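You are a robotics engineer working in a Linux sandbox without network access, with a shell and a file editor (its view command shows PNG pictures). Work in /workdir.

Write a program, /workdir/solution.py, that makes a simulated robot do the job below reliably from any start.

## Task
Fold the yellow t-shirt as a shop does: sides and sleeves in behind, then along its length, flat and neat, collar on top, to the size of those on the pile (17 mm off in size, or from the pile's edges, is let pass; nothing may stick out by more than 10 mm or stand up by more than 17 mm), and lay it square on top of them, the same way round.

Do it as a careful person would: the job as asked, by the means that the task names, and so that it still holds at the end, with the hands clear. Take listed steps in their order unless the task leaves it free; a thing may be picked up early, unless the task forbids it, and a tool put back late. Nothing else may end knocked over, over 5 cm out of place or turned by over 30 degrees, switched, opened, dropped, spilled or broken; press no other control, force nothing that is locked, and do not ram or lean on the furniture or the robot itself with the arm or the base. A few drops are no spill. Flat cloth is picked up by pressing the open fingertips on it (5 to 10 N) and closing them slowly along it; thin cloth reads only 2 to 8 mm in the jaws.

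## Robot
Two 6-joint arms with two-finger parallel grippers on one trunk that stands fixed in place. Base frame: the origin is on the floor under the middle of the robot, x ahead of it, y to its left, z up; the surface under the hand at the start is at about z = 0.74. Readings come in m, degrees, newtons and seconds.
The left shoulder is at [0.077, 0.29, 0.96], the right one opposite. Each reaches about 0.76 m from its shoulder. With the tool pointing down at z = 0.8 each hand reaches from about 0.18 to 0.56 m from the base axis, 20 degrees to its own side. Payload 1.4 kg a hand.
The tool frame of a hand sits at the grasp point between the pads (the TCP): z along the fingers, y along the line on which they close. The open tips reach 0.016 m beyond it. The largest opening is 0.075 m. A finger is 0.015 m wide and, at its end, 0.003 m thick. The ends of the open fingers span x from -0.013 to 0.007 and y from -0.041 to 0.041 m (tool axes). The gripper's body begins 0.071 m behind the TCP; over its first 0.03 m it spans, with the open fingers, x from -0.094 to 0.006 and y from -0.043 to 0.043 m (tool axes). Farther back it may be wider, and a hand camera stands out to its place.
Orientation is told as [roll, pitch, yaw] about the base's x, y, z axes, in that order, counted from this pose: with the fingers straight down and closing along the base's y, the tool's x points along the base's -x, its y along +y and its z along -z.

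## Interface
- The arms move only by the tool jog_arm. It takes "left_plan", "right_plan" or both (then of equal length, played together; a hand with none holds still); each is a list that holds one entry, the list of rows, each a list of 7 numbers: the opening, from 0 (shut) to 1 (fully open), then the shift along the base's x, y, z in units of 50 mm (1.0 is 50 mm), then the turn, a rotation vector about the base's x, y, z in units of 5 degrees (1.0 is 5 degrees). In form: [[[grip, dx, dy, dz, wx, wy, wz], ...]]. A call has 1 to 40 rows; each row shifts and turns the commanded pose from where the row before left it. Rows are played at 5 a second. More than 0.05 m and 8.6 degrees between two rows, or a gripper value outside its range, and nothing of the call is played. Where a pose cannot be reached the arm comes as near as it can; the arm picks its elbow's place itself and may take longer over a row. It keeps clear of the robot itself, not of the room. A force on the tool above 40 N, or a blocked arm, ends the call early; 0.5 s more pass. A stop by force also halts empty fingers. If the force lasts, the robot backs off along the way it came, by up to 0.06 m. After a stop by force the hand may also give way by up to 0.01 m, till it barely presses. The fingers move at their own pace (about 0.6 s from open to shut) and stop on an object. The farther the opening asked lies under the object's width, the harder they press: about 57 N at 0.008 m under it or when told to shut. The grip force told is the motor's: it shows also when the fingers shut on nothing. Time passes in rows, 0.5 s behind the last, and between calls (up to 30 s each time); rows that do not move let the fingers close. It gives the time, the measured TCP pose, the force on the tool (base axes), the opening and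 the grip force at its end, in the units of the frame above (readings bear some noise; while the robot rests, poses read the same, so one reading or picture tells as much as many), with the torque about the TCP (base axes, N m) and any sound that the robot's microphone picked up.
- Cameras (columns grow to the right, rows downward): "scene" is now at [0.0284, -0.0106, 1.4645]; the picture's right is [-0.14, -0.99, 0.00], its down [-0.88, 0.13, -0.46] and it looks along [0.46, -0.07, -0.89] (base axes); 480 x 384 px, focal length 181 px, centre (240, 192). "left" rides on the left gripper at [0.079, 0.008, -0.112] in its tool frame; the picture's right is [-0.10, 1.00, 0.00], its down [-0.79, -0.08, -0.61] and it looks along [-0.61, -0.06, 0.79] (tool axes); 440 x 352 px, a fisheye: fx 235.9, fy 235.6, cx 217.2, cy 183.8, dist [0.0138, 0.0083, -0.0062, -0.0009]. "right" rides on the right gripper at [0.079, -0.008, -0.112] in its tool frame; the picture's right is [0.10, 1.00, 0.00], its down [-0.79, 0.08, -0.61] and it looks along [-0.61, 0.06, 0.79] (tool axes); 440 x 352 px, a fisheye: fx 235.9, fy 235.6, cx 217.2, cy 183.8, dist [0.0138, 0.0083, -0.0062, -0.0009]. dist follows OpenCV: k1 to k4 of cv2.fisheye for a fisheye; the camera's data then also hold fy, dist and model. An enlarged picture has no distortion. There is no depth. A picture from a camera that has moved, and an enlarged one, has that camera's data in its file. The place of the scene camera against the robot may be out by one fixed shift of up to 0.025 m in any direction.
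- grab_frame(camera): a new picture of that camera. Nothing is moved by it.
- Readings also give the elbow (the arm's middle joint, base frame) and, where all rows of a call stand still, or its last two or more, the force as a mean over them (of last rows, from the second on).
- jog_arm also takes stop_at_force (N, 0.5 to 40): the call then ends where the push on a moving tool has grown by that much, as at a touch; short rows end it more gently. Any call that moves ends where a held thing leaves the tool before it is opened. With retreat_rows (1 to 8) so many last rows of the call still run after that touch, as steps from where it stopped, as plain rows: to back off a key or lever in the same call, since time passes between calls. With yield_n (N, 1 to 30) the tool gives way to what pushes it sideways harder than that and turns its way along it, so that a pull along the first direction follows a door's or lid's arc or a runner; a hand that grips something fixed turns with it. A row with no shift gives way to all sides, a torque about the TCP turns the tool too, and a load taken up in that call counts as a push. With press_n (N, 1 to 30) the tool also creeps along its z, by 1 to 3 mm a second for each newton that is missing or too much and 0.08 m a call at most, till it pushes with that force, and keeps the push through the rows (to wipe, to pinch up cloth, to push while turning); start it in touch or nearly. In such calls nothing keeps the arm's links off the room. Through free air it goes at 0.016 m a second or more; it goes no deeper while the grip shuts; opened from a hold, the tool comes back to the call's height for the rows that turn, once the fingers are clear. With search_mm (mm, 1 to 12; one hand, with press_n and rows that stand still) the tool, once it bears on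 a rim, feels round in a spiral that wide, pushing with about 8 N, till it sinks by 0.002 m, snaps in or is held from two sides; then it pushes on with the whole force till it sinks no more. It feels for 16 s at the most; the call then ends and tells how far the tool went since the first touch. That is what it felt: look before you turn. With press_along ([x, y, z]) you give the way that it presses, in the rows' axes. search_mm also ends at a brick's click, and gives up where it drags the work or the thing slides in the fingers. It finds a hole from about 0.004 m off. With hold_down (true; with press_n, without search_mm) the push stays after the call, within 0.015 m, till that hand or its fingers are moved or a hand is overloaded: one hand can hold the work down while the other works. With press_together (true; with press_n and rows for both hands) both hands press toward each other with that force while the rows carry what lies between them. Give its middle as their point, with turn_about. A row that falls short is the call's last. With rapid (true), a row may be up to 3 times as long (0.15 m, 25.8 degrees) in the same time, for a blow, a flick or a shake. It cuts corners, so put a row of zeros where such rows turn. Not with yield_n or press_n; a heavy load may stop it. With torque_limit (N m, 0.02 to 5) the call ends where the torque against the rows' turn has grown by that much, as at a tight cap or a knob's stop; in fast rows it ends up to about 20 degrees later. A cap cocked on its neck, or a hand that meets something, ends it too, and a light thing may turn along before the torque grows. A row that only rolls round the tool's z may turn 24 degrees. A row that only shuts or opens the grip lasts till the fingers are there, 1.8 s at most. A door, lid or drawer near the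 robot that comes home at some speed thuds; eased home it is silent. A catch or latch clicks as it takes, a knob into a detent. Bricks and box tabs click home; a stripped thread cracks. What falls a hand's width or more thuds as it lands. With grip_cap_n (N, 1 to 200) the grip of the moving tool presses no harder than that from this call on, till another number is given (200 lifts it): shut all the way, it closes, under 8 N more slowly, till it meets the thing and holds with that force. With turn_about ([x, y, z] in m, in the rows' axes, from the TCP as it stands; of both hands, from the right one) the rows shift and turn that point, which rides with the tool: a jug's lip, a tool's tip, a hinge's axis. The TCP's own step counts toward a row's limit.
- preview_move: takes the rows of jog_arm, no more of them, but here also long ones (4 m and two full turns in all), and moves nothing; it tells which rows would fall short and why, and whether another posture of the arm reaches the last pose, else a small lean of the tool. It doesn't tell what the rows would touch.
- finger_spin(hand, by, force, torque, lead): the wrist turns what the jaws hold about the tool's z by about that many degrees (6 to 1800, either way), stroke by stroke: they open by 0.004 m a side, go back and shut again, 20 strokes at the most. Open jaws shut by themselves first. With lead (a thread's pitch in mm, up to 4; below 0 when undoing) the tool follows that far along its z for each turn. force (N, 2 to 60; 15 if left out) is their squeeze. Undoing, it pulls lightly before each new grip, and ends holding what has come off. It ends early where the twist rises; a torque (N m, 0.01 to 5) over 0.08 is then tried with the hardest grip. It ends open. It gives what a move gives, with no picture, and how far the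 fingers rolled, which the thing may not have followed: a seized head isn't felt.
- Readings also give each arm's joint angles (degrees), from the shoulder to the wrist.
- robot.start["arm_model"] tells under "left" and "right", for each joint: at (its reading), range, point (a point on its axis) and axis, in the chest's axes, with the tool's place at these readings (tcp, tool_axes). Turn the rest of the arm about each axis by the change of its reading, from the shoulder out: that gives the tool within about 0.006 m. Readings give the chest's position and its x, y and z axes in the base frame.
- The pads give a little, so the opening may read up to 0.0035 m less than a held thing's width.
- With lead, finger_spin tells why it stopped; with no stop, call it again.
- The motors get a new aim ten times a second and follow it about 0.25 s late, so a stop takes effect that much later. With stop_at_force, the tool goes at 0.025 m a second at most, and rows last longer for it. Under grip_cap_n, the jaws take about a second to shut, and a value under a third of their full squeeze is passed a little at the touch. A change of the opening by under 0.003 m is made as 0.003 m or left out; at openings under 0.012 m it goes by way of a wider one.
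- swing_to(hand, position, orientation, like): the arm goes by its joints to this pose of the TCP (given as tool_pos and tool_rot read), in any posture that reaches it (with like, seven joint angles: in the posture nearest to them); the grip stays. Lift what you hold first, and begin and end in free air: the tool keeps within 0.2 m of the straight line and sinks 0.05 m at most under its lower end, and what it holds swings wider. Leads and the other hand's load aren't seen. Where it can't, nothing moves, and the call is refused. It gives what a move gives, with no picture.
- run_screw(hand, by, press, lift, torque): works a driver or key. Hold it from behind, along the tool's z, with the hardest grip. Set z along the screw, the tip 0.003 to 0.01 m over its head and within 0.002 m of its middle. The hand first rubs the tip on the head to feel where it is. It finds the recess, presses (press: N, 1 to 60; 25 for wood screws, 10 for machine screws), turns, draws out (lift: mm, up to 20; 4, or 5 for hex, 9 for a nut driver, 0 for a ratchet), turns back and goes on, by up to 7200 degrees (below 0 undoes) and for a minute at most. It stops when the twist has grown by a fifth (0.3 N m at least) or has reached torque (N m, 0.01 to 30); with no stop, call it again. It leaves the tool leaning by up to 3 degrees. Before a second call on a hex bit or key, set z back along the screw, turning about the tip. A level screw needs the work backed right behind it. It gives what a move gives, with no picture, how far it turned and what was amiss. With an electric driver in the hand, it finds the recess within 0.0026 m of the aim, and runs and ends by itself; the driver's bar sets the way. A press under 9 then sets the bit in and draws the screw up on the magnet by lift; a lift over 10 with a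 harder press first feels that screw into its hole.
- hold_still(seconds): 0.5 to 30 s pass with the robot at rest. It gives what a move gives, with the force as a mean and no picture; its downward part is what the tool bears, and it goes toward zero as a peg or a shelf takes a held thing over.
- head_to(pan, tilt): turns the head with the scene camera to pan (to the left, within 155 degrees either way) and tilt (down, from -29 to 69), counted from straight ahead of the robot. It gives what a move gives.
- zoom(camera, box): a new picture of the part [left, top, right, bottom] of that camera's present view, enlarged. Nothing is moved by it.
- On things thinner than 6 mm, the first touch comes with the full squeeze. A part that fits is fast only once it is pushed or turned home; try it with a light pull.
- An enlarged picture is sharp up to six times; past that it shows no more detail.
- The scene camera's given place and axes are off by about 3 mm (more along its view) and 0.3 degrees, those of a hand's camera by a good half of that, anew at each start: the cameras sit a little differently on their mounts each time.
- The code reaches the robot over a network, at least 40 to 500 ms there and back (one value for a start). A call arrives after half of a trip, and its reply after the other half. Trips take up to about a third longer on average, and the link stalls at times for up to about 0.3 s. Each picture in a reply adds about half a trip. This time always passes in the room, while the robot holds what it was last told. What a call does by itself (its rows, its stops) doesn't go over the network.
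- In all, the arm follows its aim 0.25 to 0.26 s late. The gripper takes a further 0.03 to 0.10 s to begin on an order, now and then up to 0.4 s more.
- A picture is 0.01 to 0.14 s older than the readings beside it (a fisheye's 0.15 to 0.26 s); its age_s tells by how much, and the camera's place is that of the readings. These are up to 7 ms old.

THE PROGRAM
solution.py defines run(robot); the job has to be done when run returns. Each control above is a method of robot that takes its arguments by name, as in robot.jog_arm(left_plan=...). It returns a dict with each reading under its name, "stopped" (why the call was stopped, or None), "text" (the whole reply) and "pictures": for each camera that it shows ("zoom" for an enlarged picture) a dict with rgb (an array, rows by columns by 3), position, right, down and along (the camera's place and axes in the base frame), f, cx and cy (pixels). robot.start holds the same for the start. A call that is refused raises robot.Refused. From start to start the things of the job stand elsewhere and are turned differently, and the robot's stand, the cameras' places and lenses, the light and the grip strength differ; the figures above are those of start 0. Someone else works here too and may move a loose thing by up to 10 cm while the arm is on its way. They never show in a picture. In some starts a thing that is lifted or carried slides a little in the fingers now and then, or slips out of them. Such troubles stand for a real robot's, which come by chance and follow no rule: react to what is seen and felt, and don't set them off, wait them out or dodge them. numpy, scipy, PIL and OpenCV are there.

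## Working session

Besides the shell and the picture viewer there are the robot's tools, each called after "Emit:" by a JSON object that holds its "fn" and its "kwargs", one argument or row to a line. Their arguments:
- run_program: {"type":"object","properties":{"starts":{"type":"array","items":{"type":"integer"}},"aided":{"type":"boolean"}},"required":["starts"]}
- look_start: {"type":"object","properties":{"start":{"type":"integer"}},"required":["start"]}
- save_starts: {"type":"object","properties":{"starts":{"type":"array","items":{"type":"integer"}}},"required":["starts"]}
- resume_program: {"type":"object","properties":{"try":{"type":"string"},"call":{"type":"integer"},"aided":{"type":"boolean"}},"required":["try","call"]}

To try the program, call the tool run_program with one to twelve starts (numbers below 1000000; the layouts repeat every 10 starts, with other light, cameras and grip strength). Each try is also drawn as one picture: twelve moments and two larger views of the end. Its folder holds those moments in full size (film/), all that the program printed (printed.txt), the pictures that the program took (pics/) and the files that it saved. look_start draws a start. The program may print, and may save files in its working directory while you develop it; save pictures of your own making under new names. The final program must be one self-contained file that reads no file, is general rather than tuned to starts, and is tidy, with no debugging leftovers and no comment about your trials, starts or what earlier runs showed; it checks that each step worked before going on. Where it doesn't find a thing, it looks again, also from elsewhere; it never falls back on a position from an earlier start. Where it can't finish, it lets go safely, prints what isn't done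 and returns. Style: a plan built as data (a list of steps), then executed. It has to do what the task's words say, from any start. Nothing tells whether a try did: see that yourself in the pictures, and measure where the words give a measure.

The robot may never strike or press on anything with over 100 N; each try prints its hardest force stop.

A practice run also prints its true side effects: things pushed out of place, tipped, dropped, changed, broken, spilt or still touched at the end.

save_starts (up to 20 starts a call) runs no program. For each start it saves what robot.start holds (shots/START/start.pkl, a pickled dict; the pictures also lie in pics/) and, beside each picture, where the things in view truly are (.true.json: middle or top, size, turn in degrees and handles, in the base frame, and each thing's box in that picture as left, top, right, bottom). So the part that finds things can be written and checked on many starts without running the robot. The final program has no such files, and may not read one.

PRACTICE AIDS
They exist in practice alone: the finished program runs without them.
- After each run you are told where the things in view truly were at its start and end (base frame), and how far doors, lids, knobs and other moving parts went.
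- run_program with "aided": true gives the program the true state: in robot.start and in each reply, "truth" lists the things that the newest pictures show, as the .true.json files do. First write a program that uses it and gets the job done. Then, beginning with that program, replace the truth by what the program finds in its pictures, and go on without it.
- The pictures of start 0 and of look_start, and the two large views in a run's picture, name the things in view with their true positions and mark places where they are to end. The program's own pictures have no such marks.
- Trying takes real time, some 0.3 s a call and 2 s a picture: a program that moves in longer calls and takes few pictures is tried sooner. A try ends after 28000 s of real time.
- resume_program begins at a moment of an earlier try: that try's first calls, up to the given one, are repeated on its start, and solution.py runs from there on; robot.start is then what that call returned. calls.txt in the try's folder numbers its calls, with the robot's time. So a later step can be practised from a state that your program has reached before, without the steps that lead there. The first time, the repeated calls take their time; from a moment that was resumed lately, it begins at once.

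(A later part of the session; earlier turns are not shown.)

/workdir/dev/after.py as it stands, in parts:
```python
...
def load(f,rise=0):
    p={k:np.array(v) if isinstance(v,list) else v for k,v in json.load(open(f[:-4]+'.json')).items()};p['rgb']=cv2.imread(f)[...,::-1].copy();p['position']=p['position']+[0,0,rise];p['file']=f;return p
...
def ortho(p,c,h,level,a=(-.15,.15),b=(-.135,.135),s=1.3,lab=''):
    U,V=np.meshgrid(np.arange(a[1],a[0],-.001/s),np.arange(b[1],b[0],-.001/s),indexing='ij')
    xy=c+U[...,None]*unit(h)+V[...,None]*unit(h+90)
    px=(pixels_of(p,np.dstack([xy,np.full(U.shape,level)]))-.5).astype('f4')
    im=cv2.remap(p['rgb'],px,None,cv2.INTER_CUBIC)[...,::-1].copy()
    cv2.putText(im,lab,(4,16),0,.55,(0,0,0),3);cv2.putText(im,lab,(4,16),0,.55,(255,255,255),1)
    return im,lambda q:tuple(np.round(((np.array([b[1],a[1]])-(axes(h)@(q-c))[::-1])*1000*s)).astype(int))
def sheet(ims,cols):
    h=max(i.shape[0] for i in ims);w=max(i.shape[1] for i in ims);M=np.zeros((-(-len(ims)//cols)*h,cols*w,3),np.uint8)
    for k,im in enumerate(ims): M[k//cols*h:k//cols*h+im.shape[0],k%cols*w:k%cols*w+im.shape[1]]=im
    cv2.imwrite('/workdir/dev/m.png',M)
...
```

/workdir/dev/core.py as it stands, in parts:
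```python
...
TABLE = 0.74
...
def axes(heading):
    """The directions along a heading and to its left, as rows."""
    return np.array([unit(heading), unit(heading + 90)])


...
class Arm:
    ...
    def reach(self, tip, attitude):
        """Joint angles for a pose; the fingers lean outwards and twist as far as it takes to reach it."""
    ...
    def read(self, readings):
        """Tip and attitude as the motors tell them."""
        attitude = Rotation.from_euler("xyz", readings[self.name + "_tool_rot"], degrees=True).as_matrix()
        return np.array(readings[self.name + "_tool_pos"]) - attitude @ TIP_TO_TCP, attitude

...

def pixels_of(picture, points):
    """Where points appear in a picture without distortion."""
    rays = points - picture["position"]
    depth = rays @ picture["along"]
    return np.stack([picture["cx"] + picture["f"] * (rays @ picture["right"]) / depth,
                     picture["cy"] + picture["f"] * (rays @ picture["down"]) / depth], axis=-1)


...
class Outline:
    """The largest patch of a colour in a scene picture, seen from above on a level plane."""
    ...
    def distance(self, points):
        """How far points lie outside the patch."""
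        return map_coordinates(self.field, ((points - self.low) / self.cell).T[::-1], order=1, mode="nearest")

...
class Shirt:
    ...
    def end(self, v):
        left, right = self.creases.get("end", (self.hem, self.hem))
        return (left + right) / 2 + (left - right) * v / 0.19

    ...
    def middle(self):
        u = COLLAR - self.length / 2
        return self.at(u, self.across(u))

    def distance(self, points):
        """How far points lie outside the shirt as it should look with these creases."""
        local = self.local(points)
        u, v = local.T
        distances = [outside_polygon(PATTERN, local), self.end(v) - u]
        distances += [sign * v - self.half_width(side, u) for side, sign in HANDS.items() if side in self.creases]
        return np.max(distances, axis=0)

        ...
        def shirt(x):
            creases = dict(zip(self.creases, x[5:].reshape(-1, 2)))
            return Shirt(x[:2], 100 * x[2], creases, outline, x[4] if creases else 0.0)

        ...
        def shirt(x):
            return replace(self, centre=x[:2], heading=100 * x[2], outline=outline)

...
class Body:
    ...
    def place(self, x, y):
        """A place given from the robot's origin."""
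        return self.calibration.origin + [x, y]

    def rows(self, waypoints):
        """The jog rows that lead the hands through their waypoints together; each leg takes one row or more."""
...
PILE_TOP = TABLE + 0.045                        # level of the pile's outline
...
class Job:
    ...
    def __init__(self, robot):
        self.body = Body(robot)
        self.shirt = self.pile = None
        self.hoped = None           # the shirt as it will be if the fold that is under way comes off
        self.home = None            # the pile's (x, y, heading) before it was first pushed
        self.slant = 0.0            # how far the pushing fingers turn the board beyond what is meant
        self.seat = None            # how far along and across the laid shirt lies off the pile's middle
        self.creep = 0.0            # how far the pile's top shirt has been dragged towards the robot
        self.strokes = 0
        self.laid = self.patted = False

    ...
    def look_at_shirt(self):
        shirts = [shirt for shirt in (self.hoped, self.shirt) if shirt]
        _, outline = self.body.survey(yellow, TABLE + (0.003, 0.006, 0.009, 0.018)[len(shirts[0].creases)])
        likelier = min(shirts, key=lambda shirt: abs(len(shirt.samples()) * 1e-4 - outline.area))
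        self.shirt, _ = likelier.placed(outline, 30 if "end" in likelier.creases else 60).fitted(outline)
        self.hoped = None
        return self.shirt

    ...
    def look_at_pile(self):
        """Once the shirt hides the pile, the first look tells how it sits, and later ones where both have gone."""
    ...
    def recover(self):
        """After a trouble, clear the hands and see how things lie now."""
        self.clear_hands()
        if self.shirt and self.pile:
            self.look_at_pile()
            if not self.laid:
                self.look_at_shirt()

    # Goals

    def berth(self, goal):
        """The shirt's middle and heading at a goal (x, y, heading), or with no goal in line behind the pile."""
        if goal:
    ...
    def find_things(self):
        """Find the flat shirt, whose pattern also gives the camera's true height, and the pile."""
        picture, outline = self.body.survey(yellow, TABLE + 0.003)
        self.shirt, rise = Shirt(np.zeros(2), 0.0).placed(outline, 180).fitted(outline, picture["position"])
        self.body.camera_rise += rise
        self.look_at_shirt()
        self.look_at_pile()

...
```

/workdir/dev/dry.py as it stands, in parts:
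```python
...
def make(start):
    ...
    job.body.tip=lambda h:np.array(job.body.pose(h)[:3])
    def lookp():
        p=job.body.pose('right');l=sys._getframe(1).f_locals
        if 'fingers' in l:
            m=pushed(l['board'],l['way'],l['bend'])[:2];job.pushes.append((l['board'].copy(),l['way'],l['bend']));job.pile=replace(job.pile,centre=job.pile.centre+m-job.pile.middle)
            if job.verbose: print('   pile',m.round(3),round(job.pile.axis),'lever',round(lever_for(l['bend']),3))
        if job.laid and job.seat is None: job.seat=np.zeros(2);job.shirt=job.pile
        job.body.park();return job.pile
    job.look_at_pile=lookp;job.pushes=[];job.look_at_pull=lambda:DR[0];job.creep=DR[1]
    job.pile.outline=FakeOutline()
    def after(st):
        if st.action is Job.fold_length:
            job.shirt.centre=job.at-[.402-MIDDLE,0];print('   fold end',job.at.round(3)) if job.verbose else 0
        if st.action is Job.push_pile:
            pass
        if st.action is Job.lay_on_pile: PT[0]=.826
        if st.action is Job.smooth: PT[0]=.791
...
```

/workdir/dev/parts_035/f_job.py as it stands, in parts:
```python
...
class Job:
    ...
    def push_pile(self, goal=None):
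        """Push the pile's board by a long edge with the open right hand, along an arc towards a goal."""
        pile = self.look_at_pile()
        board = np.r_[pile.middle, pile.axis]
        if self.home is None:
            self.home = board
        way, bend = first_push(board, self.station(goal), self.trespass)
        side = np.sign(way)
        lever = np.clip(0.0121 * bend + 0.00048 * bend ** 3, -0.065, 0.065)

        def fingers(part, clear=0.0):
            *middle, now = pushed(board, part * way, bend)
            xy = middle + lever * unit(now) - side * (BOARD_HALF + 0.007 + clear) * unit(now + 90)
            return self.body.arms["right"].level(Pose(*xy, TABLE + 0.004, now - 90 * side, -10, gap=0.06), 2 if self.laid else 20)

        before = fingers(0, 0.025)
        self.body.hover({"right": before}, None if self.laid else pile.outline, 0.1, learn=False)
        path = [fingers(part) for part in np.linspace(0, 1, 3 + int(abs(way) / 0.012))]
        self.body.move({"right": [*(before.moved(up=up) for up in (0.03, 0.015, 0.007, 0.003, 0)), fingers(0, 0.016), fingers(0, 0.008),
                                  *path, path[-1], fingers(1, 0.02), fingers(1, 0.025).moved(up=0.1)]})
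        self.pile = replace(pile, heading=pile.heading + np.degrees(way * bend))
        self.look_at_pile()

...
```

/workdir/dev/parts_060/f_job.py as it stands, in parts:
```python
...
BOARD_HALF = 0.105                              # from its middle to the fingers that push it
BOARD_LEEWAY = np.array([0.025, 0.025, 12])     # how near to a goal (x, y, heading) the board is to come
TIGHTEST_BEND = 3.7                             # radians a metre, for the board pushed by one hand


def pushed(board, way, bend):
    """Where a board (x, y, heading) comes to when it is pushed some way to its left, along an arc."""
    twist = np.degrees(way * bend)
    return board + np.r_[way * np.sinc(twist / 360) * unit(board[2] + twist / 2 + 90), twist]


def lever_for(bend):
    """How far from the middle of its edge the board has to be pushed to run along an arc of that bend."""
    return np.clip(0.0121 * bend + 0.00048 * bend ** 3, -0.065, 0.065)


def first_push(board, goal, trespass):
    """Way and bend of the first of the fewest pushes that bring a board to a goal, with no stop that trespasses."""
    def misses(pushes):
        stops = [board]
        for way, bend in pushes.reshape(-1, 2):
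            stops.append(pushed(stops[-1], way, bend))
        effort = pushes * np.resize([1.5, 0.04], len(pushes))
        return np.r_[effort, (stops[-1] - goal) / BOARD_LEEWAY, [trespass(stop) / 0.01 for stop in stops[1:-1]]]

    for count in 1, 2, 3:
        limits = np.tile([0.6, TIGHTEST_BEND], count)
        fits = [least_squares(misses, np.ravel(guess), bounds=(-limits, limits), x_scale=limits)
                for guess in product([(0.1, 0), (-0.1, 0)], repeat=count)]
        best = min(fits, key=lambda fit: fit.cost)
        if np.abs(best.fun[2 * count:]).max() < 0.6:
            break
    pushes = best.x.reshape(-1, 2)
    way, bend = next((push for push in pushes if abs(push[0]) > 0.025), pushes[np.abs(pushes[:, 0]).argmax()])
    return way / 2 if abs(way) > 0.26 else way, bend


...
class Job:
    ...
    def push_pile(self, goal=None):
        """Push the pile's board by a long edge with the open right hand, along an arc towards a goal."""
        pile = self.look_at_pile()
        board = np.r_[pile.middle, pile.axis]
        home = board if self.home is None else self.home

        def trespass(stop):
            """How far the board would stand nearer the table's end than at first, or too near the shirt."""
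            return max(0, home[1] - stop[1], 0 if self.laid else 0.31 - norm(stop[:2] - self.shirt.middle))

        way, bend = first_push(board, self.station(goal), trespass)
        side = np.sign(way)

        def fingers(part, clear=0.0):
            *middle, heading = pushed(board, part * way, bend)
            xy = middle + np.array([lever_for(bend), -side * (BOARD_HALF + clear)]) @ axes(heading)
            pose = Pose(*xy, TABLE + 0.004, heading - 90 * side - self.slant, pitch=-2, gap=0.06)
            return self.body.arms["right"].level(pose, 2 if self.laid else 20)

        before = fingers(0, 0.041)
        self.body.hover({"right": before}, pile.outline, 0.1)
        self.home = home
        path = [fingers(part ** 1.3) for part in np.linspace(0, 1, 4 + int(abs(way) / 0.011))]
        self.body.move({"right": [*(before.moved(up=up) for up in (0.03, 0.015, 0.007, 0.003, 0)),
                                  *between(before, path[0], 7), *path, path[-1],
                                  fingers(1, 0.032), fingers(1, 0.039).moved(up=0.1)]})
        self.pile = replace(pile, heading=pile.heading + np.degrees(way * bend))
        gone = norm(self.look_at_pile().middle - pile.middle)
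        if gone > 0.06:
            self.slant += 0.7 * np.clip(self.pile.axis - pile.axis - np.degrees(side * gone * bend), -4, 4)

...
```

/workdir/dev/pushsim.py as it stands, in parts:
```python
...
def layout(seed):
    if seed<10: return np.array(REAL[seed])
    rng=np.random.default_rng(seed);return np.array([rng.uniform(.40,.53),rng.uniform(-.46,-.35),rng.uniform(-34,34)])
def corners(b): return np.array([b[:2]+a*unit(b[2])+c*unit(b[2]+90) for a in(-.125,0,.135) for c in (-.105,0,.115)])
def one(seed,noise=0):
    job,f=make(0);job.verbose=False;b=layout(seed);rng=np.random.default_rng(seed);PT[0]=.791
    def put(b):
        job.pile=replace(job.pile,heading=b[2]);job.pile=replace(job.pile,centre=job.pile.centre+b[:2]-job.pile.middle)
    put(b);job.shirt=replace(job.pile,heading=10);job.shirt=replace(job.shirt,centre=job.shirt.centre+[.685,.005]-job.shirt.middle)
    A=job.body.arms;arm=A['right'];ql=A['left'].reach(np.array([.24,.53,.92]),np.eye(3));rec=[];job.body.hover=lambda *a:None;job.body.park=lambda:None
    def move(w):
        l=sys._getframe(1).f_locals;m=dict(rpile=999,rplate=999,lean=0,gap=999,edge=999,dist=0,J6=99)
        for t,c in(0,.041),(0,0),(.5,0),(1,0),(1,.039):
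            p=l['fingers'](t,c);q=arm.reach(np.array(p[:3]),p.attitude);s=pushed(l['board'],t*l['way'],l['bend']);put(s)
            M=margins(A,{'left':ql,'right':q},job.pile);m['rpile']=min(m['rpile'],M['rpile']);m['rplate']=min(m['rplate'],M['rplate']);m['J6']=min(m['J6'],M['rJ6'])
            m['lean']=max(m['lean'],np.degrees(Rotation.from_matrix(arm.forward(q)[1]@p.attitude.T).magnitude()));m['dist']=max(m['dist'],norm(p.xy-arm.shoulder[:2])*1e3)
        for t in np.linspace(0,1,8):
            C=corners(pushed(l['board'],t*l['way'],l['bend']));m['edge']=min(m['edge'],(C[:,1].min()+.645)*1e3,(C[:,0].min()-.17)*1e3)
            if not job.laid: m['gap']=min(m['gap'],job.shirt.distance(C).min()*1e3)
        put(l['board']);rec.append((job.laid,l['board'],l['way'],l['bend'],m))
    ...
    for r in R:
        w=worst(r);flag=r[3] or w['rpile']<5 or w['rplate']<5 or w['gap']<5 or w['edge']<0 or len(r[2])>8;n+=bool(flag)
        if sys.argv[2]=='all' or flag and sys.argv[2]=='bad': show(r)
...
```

```bash
cd /workdir; python - <<'E'
p='dev/parts/f_job.py';s=open(p).read()
old=s[s.index('        home = board if self.home is None'):s.index('        way, bend = first_push')]
new='''
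        def trespass(stop):
            """How far the board would stand too near the robot, the table's end or the shirt, or out of reach."""
            xy = stop[:2] - self.body.place(0, 0)
            corner = xy + np.array([lever_for(TIGHTEST_BEND), -BOARD_HALF]) @ axes(stop[2])
            return max(0, *BOARD_ROOM - xy, norm(corner - self.body.arms["right"].shoulder[:2]) - PUSHING_REACH,
                       0 if self.laid else 0.31 - norm(stop[:2] - self.shirt.middle))

'''
s=s.replace(old,new)
s=s.replace('''        self.home = home
''','''        if self.home is None:
            self.home = board
''')
s=s.replace('''TIGHTEST_BEND = 3.7 ''','''BOARD_ROOM = np.array([0.375, -0.475])          # the least x and y of its middle on the way
PUSHING_REACH = 0.56                            # from the shoulder, with the hand nearly upright
TIGHTEST_BEND = 3.7 ''')
open(p,'w').write(s)
E
python dev/build.py; python dev/pushsim.py 'range(10)' all 0; time python dev/pushsim.py 'range(10,90)' short 0
```

```text
0 [ 0.484 -0.418 16.   ] [] 0.2s
     to   [ 484. -418.   16.] way 187 bend -0.2 rpile=37 rplate=244 lean=0 gap=44 edge=92 dist=530 J6=54
     to   [ 435. -238.   14.] way 187 bend -0.2 rpile=39 rplate=199 lean=0 gap=42 edge=79 dist=416 J6=25
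     back [394. -55.  12.] way -187 bend -0.2 rpile=5 rplate=131 lean=0 gap=999 edge=79 dist=491 J6=47
     back [ 435. -237.   14.] way -187 bend -0.2 rpile=5 rplate=162 lean=0 gap=999 edge=91 dist=394 J6=16
1 [ 0.436 -0.368 13.   ] [] 0.1s
     to   [ 436. -368.   13.] way 158 bend -0.4 rpile=39 rplate=205 lean=0 gap=63 edge=93 dist=456 J6=48
     to   [ 405. -214.   10.] way 158 bend -0.2 rpile=39 rplate=180 lean=0 gap=55 edge=73 dist=371 J6=21
     back [382. -57.   7.] way -157 bend -0.3 rpile=5 rplate=135 lean=0 gap=999 edge=73 dist=489 J6=55
     back [ 406. -213.   10.] way -158 bend -0.3 rpile=5 rplate=148 lean=0 gap=999 edge=93 dist=392 J6=29
2 [ 0.503 -0.436 20.   ] [] 0.2s
     to   [ 503. -436.   20.] way 198 bend -0.3 rpile=20 rplate=249 lean=0 gap=43 edge=68 dist=561 J6=57
     to   [ 442. -248.   16.] way 198 bend -0.4 rpile=39 rplate=198 lean=0 gap=42 edge=78 dist=427 J6=25
     back [394. -55.  12.] way -198 bend -0.4 rpile=5 rplate=128 lean=0 gap=999 edge=78 dist=490 J6=43
     back [ 441. -247.   16.] way -198 bend -0.4 rpile=5 rplate=158 lean=0 gap=999 edge=67 dist=404 J6=9
3 [  0.451  -0.359 -12.   ] [] 0.5s
     to   [ 451. -359.  -12.] way 173 bend 3.7 rpile=39 rplate=252 lean=0 gap=22 edge=101 dist=491 J6=44
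     to   [ 432. -190.   25.] way 141 bend -1.8 rpile=39 rplate=172 lean=0 gap=38 edge=77 dist=412 J6=24
     back [390. -56.  10.] way -144 bend -1.7 rpile=5 rplate=103 lean=0 gap=999 edge=77 dist=476 J6=44
     back [ 433. -193.   24.] way -170 bend 3.7 rpile=5 rplate=183 lean=0 gap=999 edge=101 dist=489 J6=41
4 [ 0.469 -0.4   -8.   ] [] 0.4s
     to   [ 469. -400.   -8.] way 183 bend 3.1 rpile=39 rplate=276 lean=0 gap=31 edge=110 dist=508 J6=51
     to   [ 442. -221.   25.] way 174 bend -1.5 rpile=39 rplate=176 lean=0 gap=38 edge=77 dist=431 J6=24
     back [390. -56.  10.] way -174 bend -1.5 rpile=5 rplate=114 lean=0 gap=999 edge=77 dist=479 J6=38
     back [ 442. -221.   25.] way -183 bend 3.1 rpile=5 rplate=178 lean=0 gap=999 edge=110 dist=482 J6=37
5 [ 0.433 -0.383  1.   ] [] 0.2s
     to   [ 433. -383.    1.] way 165 bend 0.6 rpile=39 rplate=229 lean=0 gap=42 edge=114 dist=446 J6=45
     to   [ 422. -219.    7.] way 165 bend 0.5 rpile=39 rplate=210 lean=0 gap=42 edge=79 dist=390 J6=26
     back [395. -55.  12.] way -165 bend 0.6 rpile=5 rplate=141 lean=0 gap=999 edge=79 dist=499 J6=56
     back [ 421. -218.    7.] way -165 bend 0.6 rpile=5 rplate=188 lean=0 gap=999 edge=114 dist=419 J6=38
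6 [ 0.513 -0.392 -3.   ] [] 0.7s
     to   [ 513. -392.   -3.] way 187 bend 3.7 rpile=14 rplate=317 lean=5 gap=24 edge=121 dist=564 J6=45
     to   [ 460. -216.   37.] way 176 bend -2.6 rpile=39 rplate=156 lean=0 gap=25 edge=77 dist=458 J6=23
     back [390. -56.  10.] way -178 bend -2.6 rpile=5 rplate=79 lean=0 gap=999 edge=77 dist=464 J6=25
     back [ 460. -218.   37.] way -186 bend 3.7 rpile=4 rplate=162 lean=2 gap=999 edge=121 dist=527 J6=26
7 [  0.473  -0.44  -30.   ] [] 1.3s
     to   [ 473. -440.  -30.] way -39 bend -2.5 rpile=39 rplate=234 lean=0 gap=193 edge=19 dist=453 J6=50
     to   [ 455. -475.  -24.] way 237 bend 3.7 rpile=39 rplate=209 lean=0 gap=35 edge=19 dist=517 J6=45
     to   [ 452. -245.   26.] way 199 bend -1.4 rpile=39 rplate=178 lean=0 gap=40 edge=77 dist=448 J6=24
     back [390. -56.  10.] way -125 bend -3.7 rpile=5 rplate=38 lean=0 gap=999 edge=75 dist=447 J6=34
     back [ 439. -170.   37.] way -144 bend 3.7 rpile=5 rplate=141 lean=0 gap=999 edge=100 dist=503 J6=32
     back [ 491. -303.    6.] way -144 bend 3.7 rpile=4 rplate=317 lean=4 gap=999 edge=50 dist=529 J6=40
8 [ 0.412 -0.434  1.   ] [] 0.2s
     to   [ 412. -434.    1.] way 189 bend 0.3 rpile=39 rplate=201 lean=0 gap=59 edge=101 dist=454 J6=48
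     to   [ 404. -245.    4.] way 189 bend 0.4 rpile=39 rplate=190 lean=0 gap=53 edge=75 dist=370 J6=21
     back [384. -57.   8.] way -189 bend 0.3 rpile=5 rplate=143 lean=0 gap=999 edge=75 dist=496 J6=56
     back [ 404. -245.    4.] way -189 bend 0.3 rpile=5 rplate=177 lean=0 gap=999 edge=101 dist=393 J6=31
9 [ 0.514 -0.449 27.   ] [] 0.2s
     to   [ 514. -449.   27.] way 207 bend -0.8 rpile=10 rplate=238 lean=5 gap=56 edge=46 dist=585 J6=61
     to   [ 435. -258.   18.] way 207 bend -0.7 rpile=39 rplate=182 lean=0 gap=50 edge=76 dist=423 J6=23
     back [388. -57.   9.] way -207 bend -0.8 rpile=5 rplate=128 lean=0 gap=999 edge=76 dist=486 J6=41
     back [ 435. -258.   18.] way -207 bend -0.8 rpile=5 rplate=141 lean=7 gap=999 edge=46 dist=403 J6=6
3 of 10 flagged; pushes 4.2 cpu 0.4028806177
27 [0.491, -0.425, -25.759] [] 6 rpile=3 rplate=39 lean=5 gap=37 edge=35 dist=535 J6=24
35 [0.444, -0.41, 29.58] [] 4 rpile=5 rplate=75 lean=7 gap=45 edge=77 dist=505 J6=6
41 [0.524, -0.376, -25.434] [] 6 rpile=3 rplate=95 lean=5 gap=22 edge=72 dist=560 J6=23
43 [0.485, -0.455, -32.638] [] 8 rpile=-2 rplate=70 lean=11 gap=14 edge=12 dist=560 J6=24
46 [0.518, -0.452, -15.465] [] 4 rpile=-2 rplate=92 lean=9 gap=9 edge=56 dist=572 J6=23
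51 [0.523, -0.426, -16.666] [] 5 rpile=-1 rplate=43 lean=8 gap=12 edge=54 dist=571 J6=23
55 [0.508, -0.364, -19.151] [] 6 rpile=5 rplate=91 lean=2 gap=22 edge=77 dist=545 J6=23
56 [0.494, -0.458, 32.694] [] 4 rpile=5 rplate=138 lean=18 gap=50 edge=31 dist=572 J6=7
64 [0.523, -0.402, -29.532] [] 6 rpile=2 rplate=104 lean=5 gap=36 edge=41 dist=561 J6=24
66 [0.52, -0.384, -29.04] [] 6 rpile=3 rplate=102 lean=4 gap=32 edge=58 dist=553 J6=24
72 [0.509, -0.459, -18.262] [] 5 rpile=-1 rplate=88 lean=9 gap=10 edge=44 dist=571 J6=25
77 [0.502, -0.399, -17.416] [] 5 rpile=4 rplate=40 lean=4 gap=19 edge=75 dist=547 J6=23
79 [0.52, -0.452, 28.77] [] 4 rpile=5 rplate=127 lean=10 gap=51 edge=41 dist=593 J6=6
80 [0.496, -0.458, -31.509] [] 7 rpile=-0 rplate=43 lean=9 gap=17 edge=11 dist=556 J6=24
81 [0.456, -0.437, 28.019] [] 4 rpile=5 rplate=106 lean=9 gap=47 edge=57 dist=517 J6=6
82 [0.53, -0.366, -19.197] [] 6 rpile=2 rplate=85 lean=7 gap=19 edge=77 dist=572 J6=23
16 of 80 flagged; pushes 4.5 cpu 1.1216254647125001
real	0m50.290s
user	1m30.735s
sys	0m0.250s
```

```bash
cd /workdir; python dev/pushsim.py 'list(range(10))*2+list(range(90,230))' short 1 | awk '{print}' | grep -av 'rpile=[0-5] rplate=[0-9][0-9]* lean=[0-9]* gap=[0-9][0-9]* edge=[0-9]' ; cat > dev/edge.py <<'E'
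import sys;sys.path.insert(0,'/workdir/dev')
from after import *
ims=[]
for d in sorted(glob.glob('runs/060_start126*')):
    p=load(sorted(glob.glob(d+'/pics/*_scene.png'))[1])
    im,f=ortho(p,np.array([.5,-.5]),0,TABLE,a=(-.35,.4),b=(-.3,.3),s=.45,lab=d[-4:])
    for y in(-.645,-.475): cv2.line(im,f(np.array([.15,y])),f(np.array([.9,y])),(255,0,255),1)
    ims.append(im)
sheet(ims,5)
E
python dev/edge.py
```

```text
106 [0.528, -0.456, -25.651] [] 11 rpile=-78 rplate=63 lean=49 gap=-18 edge=16 dist=720 J6=7
120 [0.511, -0.454, -16.927] [] 4 rpile=-1 rplate=104 lean=9 gap=8 edge=52 dist=565 J6=26
178 [0.499, -0.455, -33.778] [] 10 rpile=-6 rplate=70 lean=17 gap=7 edge=7 dist=582 J6=27
24 of 160 flagged; pushes 4.525 cpu 1.26680158775625
```

View /workdir/dev/m.png

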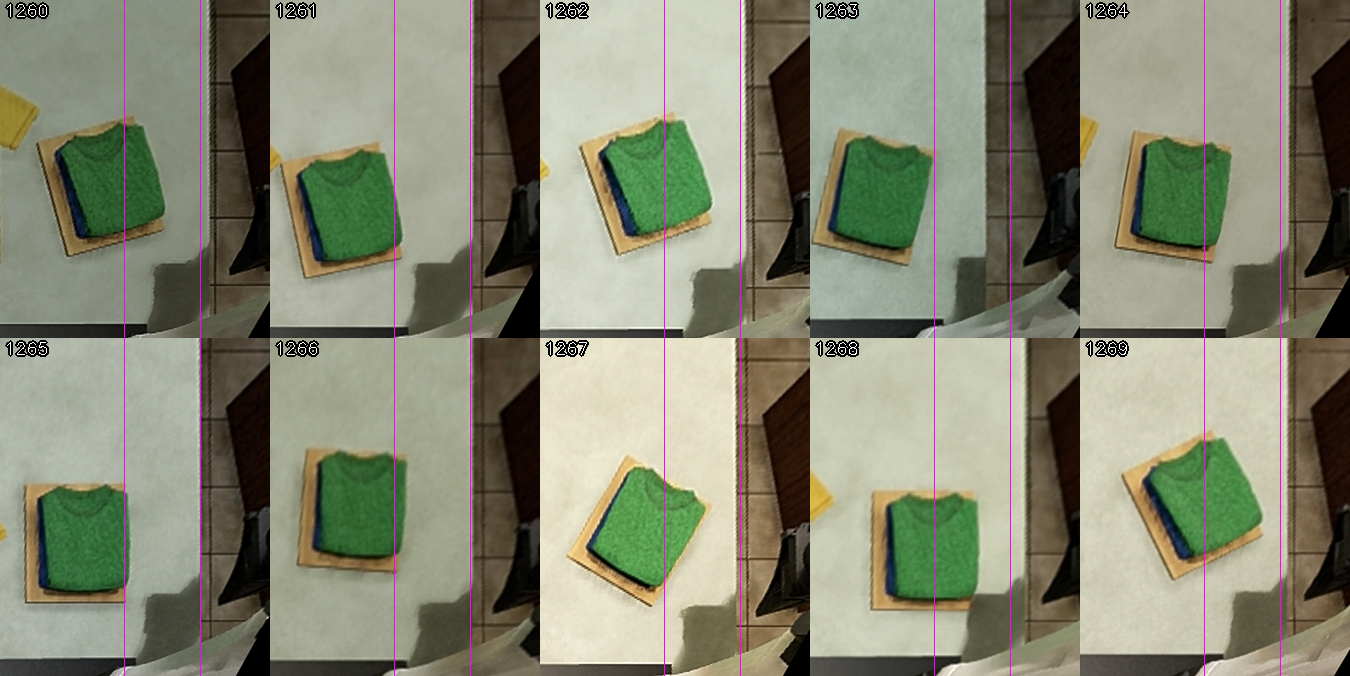

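```bash
cd /workdir; python - <<'E'
p='dev/parts/f_job.py';s=open(p).read()
old=s[s.index('\n        def trespass(stop):'):s.index('        way, bend = first_push')]
new='''        home = board if self.home is None else self.home
        least = np.array([self.body.place(BOARD_NEAREST, 0)[0], home[1] - BOARD_ROOM])
        shoulder = self.body.place(*self.body.arms["right"].shoulder[:2])

        def trespass(stop):
            """How far the board would stand too near the robot, the table's end or the shirt, or out of reach."""
            corner = stop[:2] + np.array([lever_for(TIGHTEST_BEND), -BOARD_HALF]) @ axes(stop[2])
            return max(0, *least - stop[:2], norm(corner - shoulder) - PUSHING_REACH,
                       0 if self.laid else 0.31 - norm(stop[:2] - self.shirt.middle))

'''
s=s.replace(old,new)
s=s.replace('''        if self.home is None:
            self.home = board
''','''        self.home = home
''')
s=s.replace('''BOARD_ROOM = np.array([0.375, -0.475])          # the least x and y of its middle on the way
''','''BOARD_NEAREST = 0.375                           # the least x of its middle
BOARD_ROOM = 0.02                               # how much nearer the table's end than at first it may come
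''')
s=s.replace("for count in 1, 2, 3:","for count in COUNTS:").replace("def pushed(","COUNTS=1,2,3\ndef pushed(")
open(p,'w').write(s)
p='dev/pushsim.py';s=open(p).read()
s=s.replace("    rng=np.random.default_rng(seed);return","    if seed>=1000: rng=np.random.default_rng(seed);return np.array([rng.uniform(.47,.53),rng.uniform(-.46,-.35),rng.uniform(-34,-12)])\n    rng=np.random.default_rng(seed);return")
s=s.replace("w['rpile']<5 or w['rplate']<5 or w['gap']<5 or w['edge']<0 or len(r[2])>8","w['rpile']<-4 or w['rplate']<5 or w['gap']<5 or len(r[2])>9")
open(p,'w').write(s)
E
python dev/build.py; for v in 'core.BOARD_ROOM=0' 'core.BOARD_ROOM=.025' 'core.BOARD_ROOM=.05'; do echo $v; python dev/pushsim.py 'range(1000,1024)' short 1 "$v"; done
```

```text
core.BOARD_ROOM=0
1001 [0.507, -0.458, -29.871] [] 11 rpile=-73 rplate=59 lean=45 gap=-29 edge=28 dist=715 J6=7
1002 [0.493, -0.421, -17.553] [] 5 rpile=2 rplate=52 lean=5 gap=4 edge=41 dist=559 J6=28
1005 [0.475, -0.358, -27.68] [] 10 rpile=-0 rplate=21 lean=10 gap=3 edge=46 dist=553 J6=25
1008 [0.48, -0.371, -29.216] [] 8 rpile=3 rplate=23 lean=6 gap=3 edge=49 dist=559 J6=20
1011 [0.487, -0.398, -29.323] [] 8 rpile=4 rplate=-1 lean=4 gap=4 edge=40 dist=559 J6=24
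1012 [0.488, -0.374, -28.754] [] 10 rpile=-0 rplate=3 lean=9 gap=-2 edge=40 dist=559 J6=26
1013 [0.518, -0.451, -19.201] [] 7 rpile=-1 rplate=56 lean=9 gap=-0 edge=42 dist=577 J6=23
1014 [0.496, -0.396, -14.245] [] 6 rpile=5 rplate=45 lean=7 gap=-2 edge=71 dist=580 J6=24
1015 [0.492, -0.393, -19.891] [] 6 rpile=5 rplate=33 lean=3 gap=-1 edge=68 dist=558 J6=22
1017 [0.525, -0.37, -12.603] [] 9 rpile=1 rplate=62 lean=10 gap=-17 edge=40 dist=587 J6=27
1018 [0.506, -0.41, -14.827] [] 5 rpile=4 rplate=67 lean=4 gap=-2 edge=40 dist=567 J6=29
1019 [0.483, -0.416, -23.729] [] 7 rpile=5 rplate=34 lean=6 gap=-9 edge=70 dist=575 J6=24
1023 [0.49, -0.36, -13.989] [] 6 rpile=5 rplate=35 lean=1 gap=-9 edge=72 dist=554 J6=24
13 of 24 flagged; pushes 7.291666666666667 cpu 5.821142352708333
core.BOARD_ROOM=.025
1000 [0.501, -0.394, -23.639] [] 7 rpile=3 rplate=71 lean=4 gap=-3 edge=45 dist=554 J6=28
1005 [0.475, -0.358, -27.68] [] 8 rpile=-6 rplate=60 lean=15 gap=19 edge=84 dist=560 J6=6
1013 [0.518, -0.451, -19.201] [] 7 rpile=-1 rplate=56 lean=9 gap=2 edge=41 dist=576 J6=23
1017 [0.525, -0.37, -12.603] [] 6 rpile=5 rplate=37 lean=4 gap=3 edge=38 dist=561 J6=23
1020 [0.505, -0.429, -32.335] [] 11 rpile=-5 rplate=32 lean=15 gap=-8 edge=30 dist=575 J6=25
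5 of 24 flagged; pushes 6.333333333333333 cpu 4.093609316208333
core.BOARD_ROOM=.05
1013 [0.518, -0.451, -19.201] [] 7 rpile=-1 rplate=56 lean=9 gap=2 edge=41 dist=576 J6=23
1 of 24 flagged; pushes 5.916666666666667 cpu 3.197860188083333
```

```bash
cd /workdir; python - <<'E'
p='dev/parts/f_job.py';s=open(p).read()
s=s.replace("for count in COUNTS:","for count in 1, 2, 3:").replace("COUNTS=1,2,3\ndef pushed(","def pushed(")
old=s[s.index('        least = np.array([self.body.place(BOARD_NEAREST'):s.index('        shoulder = self.body.place(*')]
s=s.replace(old,'''        room = np.clip(home[1] - self.table_end - BOARD_ROOM, 0.02, 0.08)
        least = np.array([self.body.place(BOARD_NEAREST, 0)[0], home[1] - room])
''')
s=s.replace('''BOARD_ROOM = 0.02                               # how much nearer the table's end than at first it may come
''','''BOARD_ROOM = 0.17                               # what it and the fingers need between there and the table's end
''')
s=s.replace('''        self.home = None            # the pile's''','''        self.table_end = None       # the y at which the table ends on the right
        self.home = None            # the pile's''')
s=s.replace('''        """Find the flat shirt, whose pattern also gives the camera's true height, and the pile."""''','''        """Find the flat shirt, whose pattern also gives the camera's true height, the pile and the table's end."""''')
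s=s.replace('''        self.look_at_shirt()
        self.look_at_pile()

    def slide(''','''        self.look_at_shirt()
        self.look_at_pile()
        behind_pile = Outline(self.body.wide, table_top, (0.76, -0.8), (0.86, -0.4), TABLE, 0.004)
        self.table_end = -0.4 - behind_pile.area / 0.1

    def slide(''')
open(p,'w').write(s)
p='dev/parts/c_see.py';s=open(p).read()
s=s.replace('''def pixels_of(''','''def table_top(r, g, b):
    """Above zero where a pixel is nearly as bright as the table top, which fills the last rows."""
    light = r + g + b
    return light - 0.7 * np.median(light[-10:])


def pixels_of(''',1)
open(p,'w').write(s)
p='dev/dry.py';s=open(p).read()
s=s.replace("job.look_at_pile=lookp;","job.table_end=job.pile.middle[1]-.22;job.look_at_pile=lookp;");open(p,'w').write(s)
p='dev/pushsim.py';s=open(p).read()
s=s.replace("    put(b);job.shirt=","    job.table_end=b[1]-([.245,.28,.222,.231,.262,.26,.258,.195,.246,.215][seed] if seed<10 else rng.uniform(.19,.285))\n    put(b);job.shirt=").replace("C[:,1].min()+.645","C[:,1].min()-job.table_end");open(p,'w').write(s)
E
python dev/build.py; awk 'length>120' dev/core.py; cat > dev/edge.py <<'E'
import sys;sys.path.insert(0,'/workdir/dev')
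from after import *
T={}
for d in sorted(glob.glob('runs/0[3456]*_start1*')):
    F=sorted(glob.glob(d+'/pics/*_scene.png'))
    if len(F)<12: continue
    p=load(F[3]);o=Outline(p,table_top,(.76,-.8),(.86,-.4),TABLE,.004);g=Outline(p,green,(.2,-.7),(.8,-.1),PILE_TOP,.004)
    y=g.low[1]+.004*np.argwhere(g.patch)[:,0].mean()
    T.setdefault(int(d[-1]),[]).append(round((y+.4+o.area/.1)*1e3))
for k in sorted(T): print(k,T[k])
E
python dev/edge.py; python dev/pushsim.py '[7]' all 0; python dev/pushsim.py 'range(1000,1040)' short 1
```

```text
0 [238, 235, 239, 237, 240, 239, 235, 236, 237, 239, 238, 236, 237, 238]
1 [290, 292, 286, 288, 293, 284, 287, 286, 289, 287, 289, 285, 287, 289, 288, 289, 289, 287]
2 [219, 216, 216, 223, 214, 216, 217, 222, 221, 216, 221, 220, 217, 215]
3 [249, 251, 249, 251, 247, 248, 250, 253, 249, 250, 253, 248, 252, 248, 253]
4 [261, 257, 258, 257, 260, 256, 260, 260, 258, 259, 258, 259]
5 [274, 277, 276, 278, 274, 274, 276, 272, 273, 274, 277, 274, 272]
6 [266, 265, 270, 268, 270, 267, 268, 264, 269, 263, 263, 268, 267, 264, 264, 267, 268]
7 [223, 224, 226, 224, 225, 223, 221, 229, 222, 222, 227, 222, 223, 222]
8 [221, 224, 223, 225, 227, 224, 225, 225, 226, 226, 225, 226, 224, 226, 227]
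9 [205, 204, 206, 207, 211, 206, 207, 207, 214, 206, 207, 203, 209, 208]
7 [  0.473  -0.44  -30.   ] [] 1.0s
     to   [ 473. -440.  -30.] way -28 bend -3.3 rpile=39 rplate=222 lean=0 gap=193 edge=18 dist=437 J6=53
     to   [ 460. -465.  -25.] way 256 bend 3.7 rpile=39 rplate=211 lean=0 gap=32 edge=18 dist=517 J6=44
     to   [ 449. -219.   30.] way 174 bend -2.0 rpile=39 rplate=169 lean=0 gap=35 edge=77 dist=442 J6=24
     back [390. -56.  10.] way -125 bend -3.7 rpile=5 rplate=38 lean=0 gap=999 edge=75 dist=447 J6=34
     back [ 440. -170.   37.] way -144 bend 3.7 rpile=5 rplate=142 lean=0 gap=999 edge=101 dist=503 J6=32
     back [ 491. -302.    6.] way -144 bend 3.7 rpile=4 rplate=318 lean=4 gap=999 edge=40 dist=529 J6=40
0 of 1 flagged; pushes 6.0 cpu 1.020102188
1008 [0.48, -0.371, -29.216] [] 8 rpile=5 rplate=80 lean=1 gap=3 edge=21 dist=525 J6=15
1013 [0.518, -0.451, -19.201] [] 9 rpile=-81 rplate=46 lean=52 gap=-19 edge=79 dist=724 J6=7
1026 [0.48, -0.395, -29.719] [] 6 rpile=5 rplate=107 lean=2 gap=5 edge=23 dist=556 J6=27
1027 [0.472, -0.398, -21.566] [] 6 rpile=5 rplate=48 lean=6 gap=-5 edge=39 dist=574 J6=29
4 of 40 flagged; pushes 6.075 cpu 3.8479157911249997
```

```bash
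cd /workdir; python dev/pushsim.py '[1013,1027,1008,106]' all 1
```

```text
1013 [  0.518  -0.451 -19.201] [] 3.3s
     to   [ 518. -451.  -19.] way 138 bend 3.7 rpile=10 rplate=290 lean=7 gap=79 edge=122 dist=576 J6=36
     to   [ 538. -311.   10.] way 62 bend 3.7 rpile=8 rplate=367 lean=9 gap=-13 edge=190 dist=585 J6=47
     to   [ 524. -258.   19.] way 174 bend 0.7 rpile=37 rplate=279 lean=0 gap=-19 edge=125 dist=527 J6=46
     to   [452. -96.  24.] way 155 bend -1.1 rpile=39 rplate=199 lean=0 gap=-5 edge=81 dist=443 J6=14
     to   [409.  39.  16.] way 156 bend -3.7 rpile=20 rplate=62 lean=52 gap=7 edge=88 dist=486 J6=7
     to   [404. 184. -11.] way -241 bend -1.3 rpile=-81 rplate=135 lean=40 gap=28 edge=87 dist=724 J6=74
     back [391. -44.   5.] way -173 bend -3.7 rpile=5 rplate=46 lean=0 gap=999 edge=79 dist=471 J6=22
     back [ 462. -204.   42.] way -135 bend 3.7 rpile=5 rplate=146 lean=0 gap=999 edge=123 dist=512 J6=23
     back [ 521. -317.   13.] way -139 bend 3.7 rpile=-2 rplate=316 lean=10 gap=999 edge=124 dist=561 J6=32
1027 [  0.472  -0.398 -21.566] [] 1.8s
     to   [ 472. -398.  -22.] way 223 bend 3.7 rpile=38 rplate=232 lean=0 gap=-5 edge=45 dist=525 J6=39
     to   [ 473. -186.   23.] way 233 bend 0.3 rpile=39 rplate=192 lean=0 gap=2 edge=41 dist=473 J6=29
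     to   [373.  27.  27.] way -86 bend 3.7 rpile=11 rplate=123 lean=6 gap=28 edge=39 dist=574 J6=55
     back [398. -48.  11.] way -114 bend -3.5 rpile=5 rplate=48 lean=0 gap=999 edge=83 dist=457 J6=39
     back [ 433. -144.   31.] way -132 bend 3.2 rpile=5 rplate=147 lean=0 gap=999 edge=97 dist=487 J6=40
     back [ 480. -267.    7.] way -132 bend 3.5 rpile=5 rplate=302 lean=1 gap=999 edge=49 dist=514 J6=44
1008 [  0.48   -0.371 -29.216] [] 7.5s
     to   [ 480. -371.  -29.] way -44 bend -3.7 rpile=39 rplate=213 lean=0 gap=151 edge=21 dist=444 J6=56
     to   [ 472. -405.  -21.] way 183 bend 3.7 rpile=37 rplate=234 lean=0 gap=3 edge=25 dist=525 J6=40
     to   [ 480. -231.   15.] way -73 bend -3.7 rpile=39 rplate=123 lean=0 gap=4 edge=124 dist=373 J6=15
     to   [ 501. -298.   30.] way 133 bend -0.9 rpile=38 rplate=245 lean=0 gap=24 edge=113 dist=520 J6=54
     to   [ 444. -184.   22.] way 139 bend -1.1 rpile=39 rplate=199 lean=0 gap=23 edge=83 dist=428 J6=27
     back [397. -64.  13.] way -123 bend -2.5 rpile=5 rplate=80 lean=0 gap=999 edge=80 dist=458 J6=39
     back [ 443. -184.   31.] way -231 bend 3.7 rpile=5 rplate=167 lean=1 gap=999 edge=27 dist=514 J6=36
     back [ 465. -406.  -17.] way 41 bend -3.7 rpile=5 rplate=107 lean=0 gap=999 edge=30 dist=375 J6=33
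106 [  0.528  -0.456 -25.651] [] 3.3s
     to   [ 528. -456.  -26.] way -64 bend 0.5 rpile=26 rplate=319 lean=0 gap=165 edge=70 dist=537 J6=47
     to   [ 508. -516.  -28.] way 156 bend 3.7 rpile=5 rplate=248 lean=11 gap=130 edge=67 dist=592 J6=35
     to   [ 544. -367.    4.] way 138 bend 3.7 rpile=4 rplate=343 lean=12 gap=4 edge=162 dist=596 J6=48
     to   [ 500. -232.   31.] way 136 bend -0.4 rpile=39 rplate=244 lean=0 gap=7 edge=100 dist=514 J6=50
     to   [ 439. -122.   27.] way 149 bend -0.3 rpile=39 rplate=185 lean=0 gap=9 edge=43 dist=444 J6=28
     to   [378.  12.  25.] way -69 bend 3.7 rpile=14 rplate=138 lean=4 gap=30 edge=46 dist=568 J6=55
     back [396. -46.  13.] way -148 bend -3.7 rpile=5 rplate=50 lean=0 gap=999 edge=78 dist=452 J6=21
     back [ 451. -159.   40.] way -38 bend -0.3 rpile=5 rplate=88 lean=0 gap=999 edge=111 dist=393 J6=23
     back [ 466. -179.   40.] way -148 bend 3.5 rpile=5 rplate=154 lean=1 gap=999 edge=126 dist=522 J6=27
     back [ 530. -300.   13.] way -160 bend 3.7 rpile=-5 rplate=326 lean=13 gap=999 edge=136 dist=573 J6=33
4 of 4 flagged; pushes 8.25 cpu 3.98576284275
```

```bash
cd /workdir; cp dev/parts/f_job.py /tmp/f_job_a.py; python - <<'E'
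p='dev/parts/f_job.py';s=open(p).read()
old=s[s.index('            corner = stop[:2] + np.array([lever_for'):s.index('        way, bend = first_push')]
s=s.replace(old,'''            far_edge = stop[:2] + FAR_EDGE @ axes(stop[2])
            return max(0, *least - stop[:2], *norm(far_edge - shoulder, axis=1) - PUSHING_REACH,
                       0 if self.laid else 0.02 - self.shirt.distance(far_edge).min())

''')
s=s.replace("PUSHING_REACH = 0.56                            # from the shoulder, with the hand nearly upright","PUSHING_REACH = 0.625                           # from the shoulder to its far edge, with the hand nearly upright")
s=s.replace("BOARD_LEEWAY =","FAR_EDGE = np.linspace((0.135, -0.11), (0.135, 0.11), 3)\nBOARD_LEEWAY =",1)
s=s.replace('''            stops.append(pushed(stops[-1], way, bend))
''','''            stops += [pushed(stops[-1], part * way, bend) for part in (0.5, 1)]
''')
open(p,'w').write(s)
E
python dev/build.py; python dev/pushsim.py 'range(10)' all 0;  python dev/pushsim.py 'list(range(1000,1040))+[106,178]' short 1
```

```text
0 [ 0.484 -0.418 16.   ] [] 0.2s
     to   [ 484. -418.   16.] way 187 bend -0.2 rpile=37 rplate=244 lean=0 gap=44 edge=110 dist=530 J6=54
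     to   [ 435. -238.   14.] way 187 bend -0.2 rpile=39 rplate=199 lean=0 gap=42 edge=79 dist=416 J6=25
     back [394. -55.  12.] way -187 bend -0.2 rpile=5 rplate=131 lean=0 gap=999 edge=79 dist=491 J6=47
     back [ 435. -237.   14.] way -187 bend -0.2 rpile=5 rplate=162 lean=0 gap=999 edge=109 dist=394 J6=16
1 [ 0.436 -0.368 13.   ] [] 0.2s
     to   [ 436. -368.   13.] way 158 bend -0.4 rpile=39 rplate=205 lean=0 gap=63 edge=93 dist=456 J6=48
     to   [ 405. -214.   10.] way 158 bend -0.2 rpile=39 rplate=180 lean=0 gap=55 edge=73 dist=371 J6=21
     back [382. -57.   7.] way -157 bend -0.3 rpile=5 rplate=135 lean=0 gap=999 edge=73 dist=489 J6=55
     back [ 406. -213.   10.] way -158 bend -0.3 rpile=5 rplate=148 lean=0 gap=999 edge=93 dist=392 J6=29
2 [ 0.503 -0.436 20.   ] [] 0.3s
     to   [ 503. -436.   20.] way 198 bend -0.3 rpile=20 rplate=249 lean=0 gap=43 edge=81 dist=561 J6=57
     to   [ 442. -248.   16.] way 198 bend -0.4 rpile=39 rplate=198 lean=0 gap=42 edge=78 dist=427 J6=25
     back [394. -55.  12.] way -198 bend -0.4 rpile=5 rplate=128 lean=0 gap=999 edge=78 dist=490 J6=43
     back [ 441. -247.   16.] way -198 bend -0.4 rpile=5 rplate=158 lean=0 gap=999 edge=80 dist=404 J6=9
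3 [  0.451  -0.359 -12.   ] [] 0.9s
     to   [ 451. -359.  -12.] way 173 bend 3.7 rpile=39 rplate=252 lean=0 gap=22 edge=100 dist=491 J6=44
     to   [ 432. -190.   25.] way 141 bend -1.8 rpile=39 rplate=172 lean=0 gap=38 edge=77 dist=412 J6=24
     back [390. -56.  10.] way -144 bend -1.7 rpile=5 rplate=103 lean=0 gap=999 edge=77 dist=476 J6=44
     back [ 433. -193.   24.] way -170 bend 3.7 rpile=5 rplate=183 lean=0 gap=999 edge=101 dist=489 J6=41
4 [ 0.469 -0.4   -8.   ] [] 0.9s
     to   [ 469. -400.   -8.] way 183 bend 3.1 rpile=39 rplate=276 lean=0 gap=31 edge=110 dist=508 J6=51
     to   [ 442. -221.   25.] way 174 bend -1.5 rpile=39 rplate=176 lean=0 gap=38 edge=77 dist=431 J6=24
     back [390. -56.  10.] way -174 bend -1.5 rpile=5 rplate=114 lean=0 gap=999 edge=77 dist=479 J6=38
     back [ 442. -221.   25.] way -183 bend 3.1 rpile=5 rplate=178 lean=0 gap=999 edge=110 dist=482 J6=37
5 [ 0.433 -0.383  1.   ] [] 0.2s
     to   [ 433. -383.    1.] way 165 bend 0.6 rpile=39 rplate=229 lean=0 gap=42 edge=114 dist=446 J6=45
     to   [ 422. -219.    7.] way 165 bend 0.5 rpile=39 rplate=210 lean=0 gap=42 edge=79 dist=390 J6=26
     back [395. -55.  12.] way -165 bend 0.6 rpile=5 rplate=141 lean=0 gap=999 edge=79 dist=499 J6=56
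     back [ 421. -218.    7.] way -165 bend 0.6 rpile=5 rplate=188 lean=0 gap=999 edge=114 dist=419 J6=38
6 [ 0.513 -0.392 -3.   ] [] 4.8s
     to   [ 513. -392.   -3.] way 146 bend 3.7 rpile=14 rplate=339 lean=5 gap=20 edge=146 dist=564 J6=45
     to   [ 482. -251.   28.] way 216 bend -1.0 rpile=39 rplate=201 lean=0 gap=23 edge=81 dist=487 J6=29
     back [402. -51.  16.] way -176 bend -1.4 rpile=5 rplate=107 lean=0 gap=999 edge=81 dist=478 J6=32
     back [ 470. -214.   30.] way -186 bend 3.1 rpile=5 rplate=186 lean=0 gap=999 edge=134 dist=513 J6=31
7 [  0.473  -0.44  -30.   ] [] 4.1s
     to   [ 473. -440.  -30.] way -28 bend -3.3 rpile=39 rplate=222 lean=0 gap=193 edge=18 dist=437 J6=53
     to   [ 460. -465.  -25.] way 256 bend 3.7 rpile=39 rplate=211 lean=0 gap=32 edge=18 dist=517 J6=44
     to   [ 449. -219.   30.] way 174 bend -2.0 rpile=39 rplate=169 lean=0 gap=35 edge=77 dist=442 J6=24
     back [390. -56.  10.] way -125 bend -3.7 rpile=5 rplate=38 lean=0 gap=999 edge=75 dist=447 J6=34
     back [ 440. -170.   37.] way -144 bend 3.7 rpile=5 rplate=142 lean=0 gap=999 edge=101 dist=503 J6=32
     back [ 491. -302.    6.] way -144 bend 3.7 rpile=4 rplate=318 lean=4 gap=999 edge=40 dist=529 J6=40
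8 [ 0.412 -0.434  1.   ] [] 0.2s
     to   [ 412. -434.    1.] way 189 bend 0.3 rpile=39 rplate=201 lean=0 gap=59 edge=101 dist=454 J6=48
     to   [ 404. -245.    4.] way 189 bend 0.4 rpile=39 rplate=190 lean=0 gap=53 edge=75 dist=370 J6=21
     back [384. -57.   8.] way -189 bend 0.3 rpile=5 rplate=143 lean=0 gap=999 edge=75 dist=496 J6=56
     back [ 404. -245.    4.] way -189 bend 0.3 rpile=5 rplate=177 lean=0 gap=999 edge=101 dist=393 J6=31
9 [ 0.514 -0.449 27.   ] [] 0.4s
     to   [ 514. -449.   27.] way 207 bend -0.8 rpile=10 rplate=238 lean=5 gap=56 edge=65 dist=585 J6=61
     to   [ 435. -258.   18.] way 207 bend -0.7 rpile=39 rplate=182 lean=0 gap=50 edge=76 dist=423 J6=23
     back [388. -57.   9.] way -207 bend -0.8 rpile=5 rplate=128 lean=0 gap=999 edge=76 dist=486 J6=41
     back [ 435. -258.   18.] way -207 bend -0.8 rpile=5 rplate=141 lean=7 gap=999 edge=65 dist=403 J6=6
0 of 10 flagged; pushes 4.2 cpu 1.2392795389
1022 [0.47, -0.359, -21.024] [] 7 rpile=5 rplate=27 lean=6 gap=-8 edge=44 dist=578 J6=23
1032 [0.523, -0.434, -12.077] [] 6 rpile=3 rplate=32 lean=8 gap=5 edge=34 dist=575 J6=20
1034 [0.529, -0.442, -32.293] [] 11 rpile=1 rplate=114 lean=7 gap=40 edge=46 dist=571 J6=24
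3 of 42 flagged; pushes 6.261904761904762 cpu 7.754529894738098
```

```bash
cd /workdir; sed -i 's/job.shirt.centre+\[.685,.005\]-job.shirt.middle/job.shirt.centre+[.685-noise*rng.uniform(-.005,.024),.005]-job.shirt.middle/; s/b=layout(seed);rng=np.random.default_rng(seed)/b=layout(seed%10 if 500<=seed<1000 else seed);rng=np.random.default_rng(seed)/' dev/pushsim.py; sed -i "s/\[seed\] if seed<10 else/[seed%10] if seed<10 or 500<=seed<1000 else/" dev/pushsim.py; python dev/pushsim.py 'range(500,560)' short 1;  python dev/pushsim.py 'range(10,110)' short 1
```

```text
517 [0.473, -0.44, -30.0] [] 8 rpile=4 rplate=44 lean=4 gap=-0 edge=16 dist=531 J6=24
527 [0.473, -0.44, -30.0] [] 7 rpile=5 rplate=41 lean=3 gap=-4 edge=18 dist=529 J6=24
557 [0.473, -0.44, -30.0] [] 7 rpile=5 rplate=36 lean=2 gap=3 edge=15 dist=531 J6=24
3 of 60 flagged; pushes 4.416666666666667 cpu 1.0746769837666668
12 [0.433, -0.356, -21.126] [] 6 rpile=5 rplate=90 lean=2 gap=-6 edge=67 dist=545 J6=6
19 [0.455, -0.358, -15.377] [] 5 rpile=5 rplate=103 lean=0 gap=-3 edge=51 dist=551 J6=23
51 [0.523, -0.426, -16.666] [] 8 rpile=-2 rplate=44 lean=10 gap=-6 edge=74 dist=572 J6=24
93 [0.528, -0.4, -2.764] [] 5 rpile=4 rplate=95 lean=9 gap=5 edge=76 dist=582 J6=26
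4 of 100 flagged; pushes 4.94 cpu 2.1915621139999995
```

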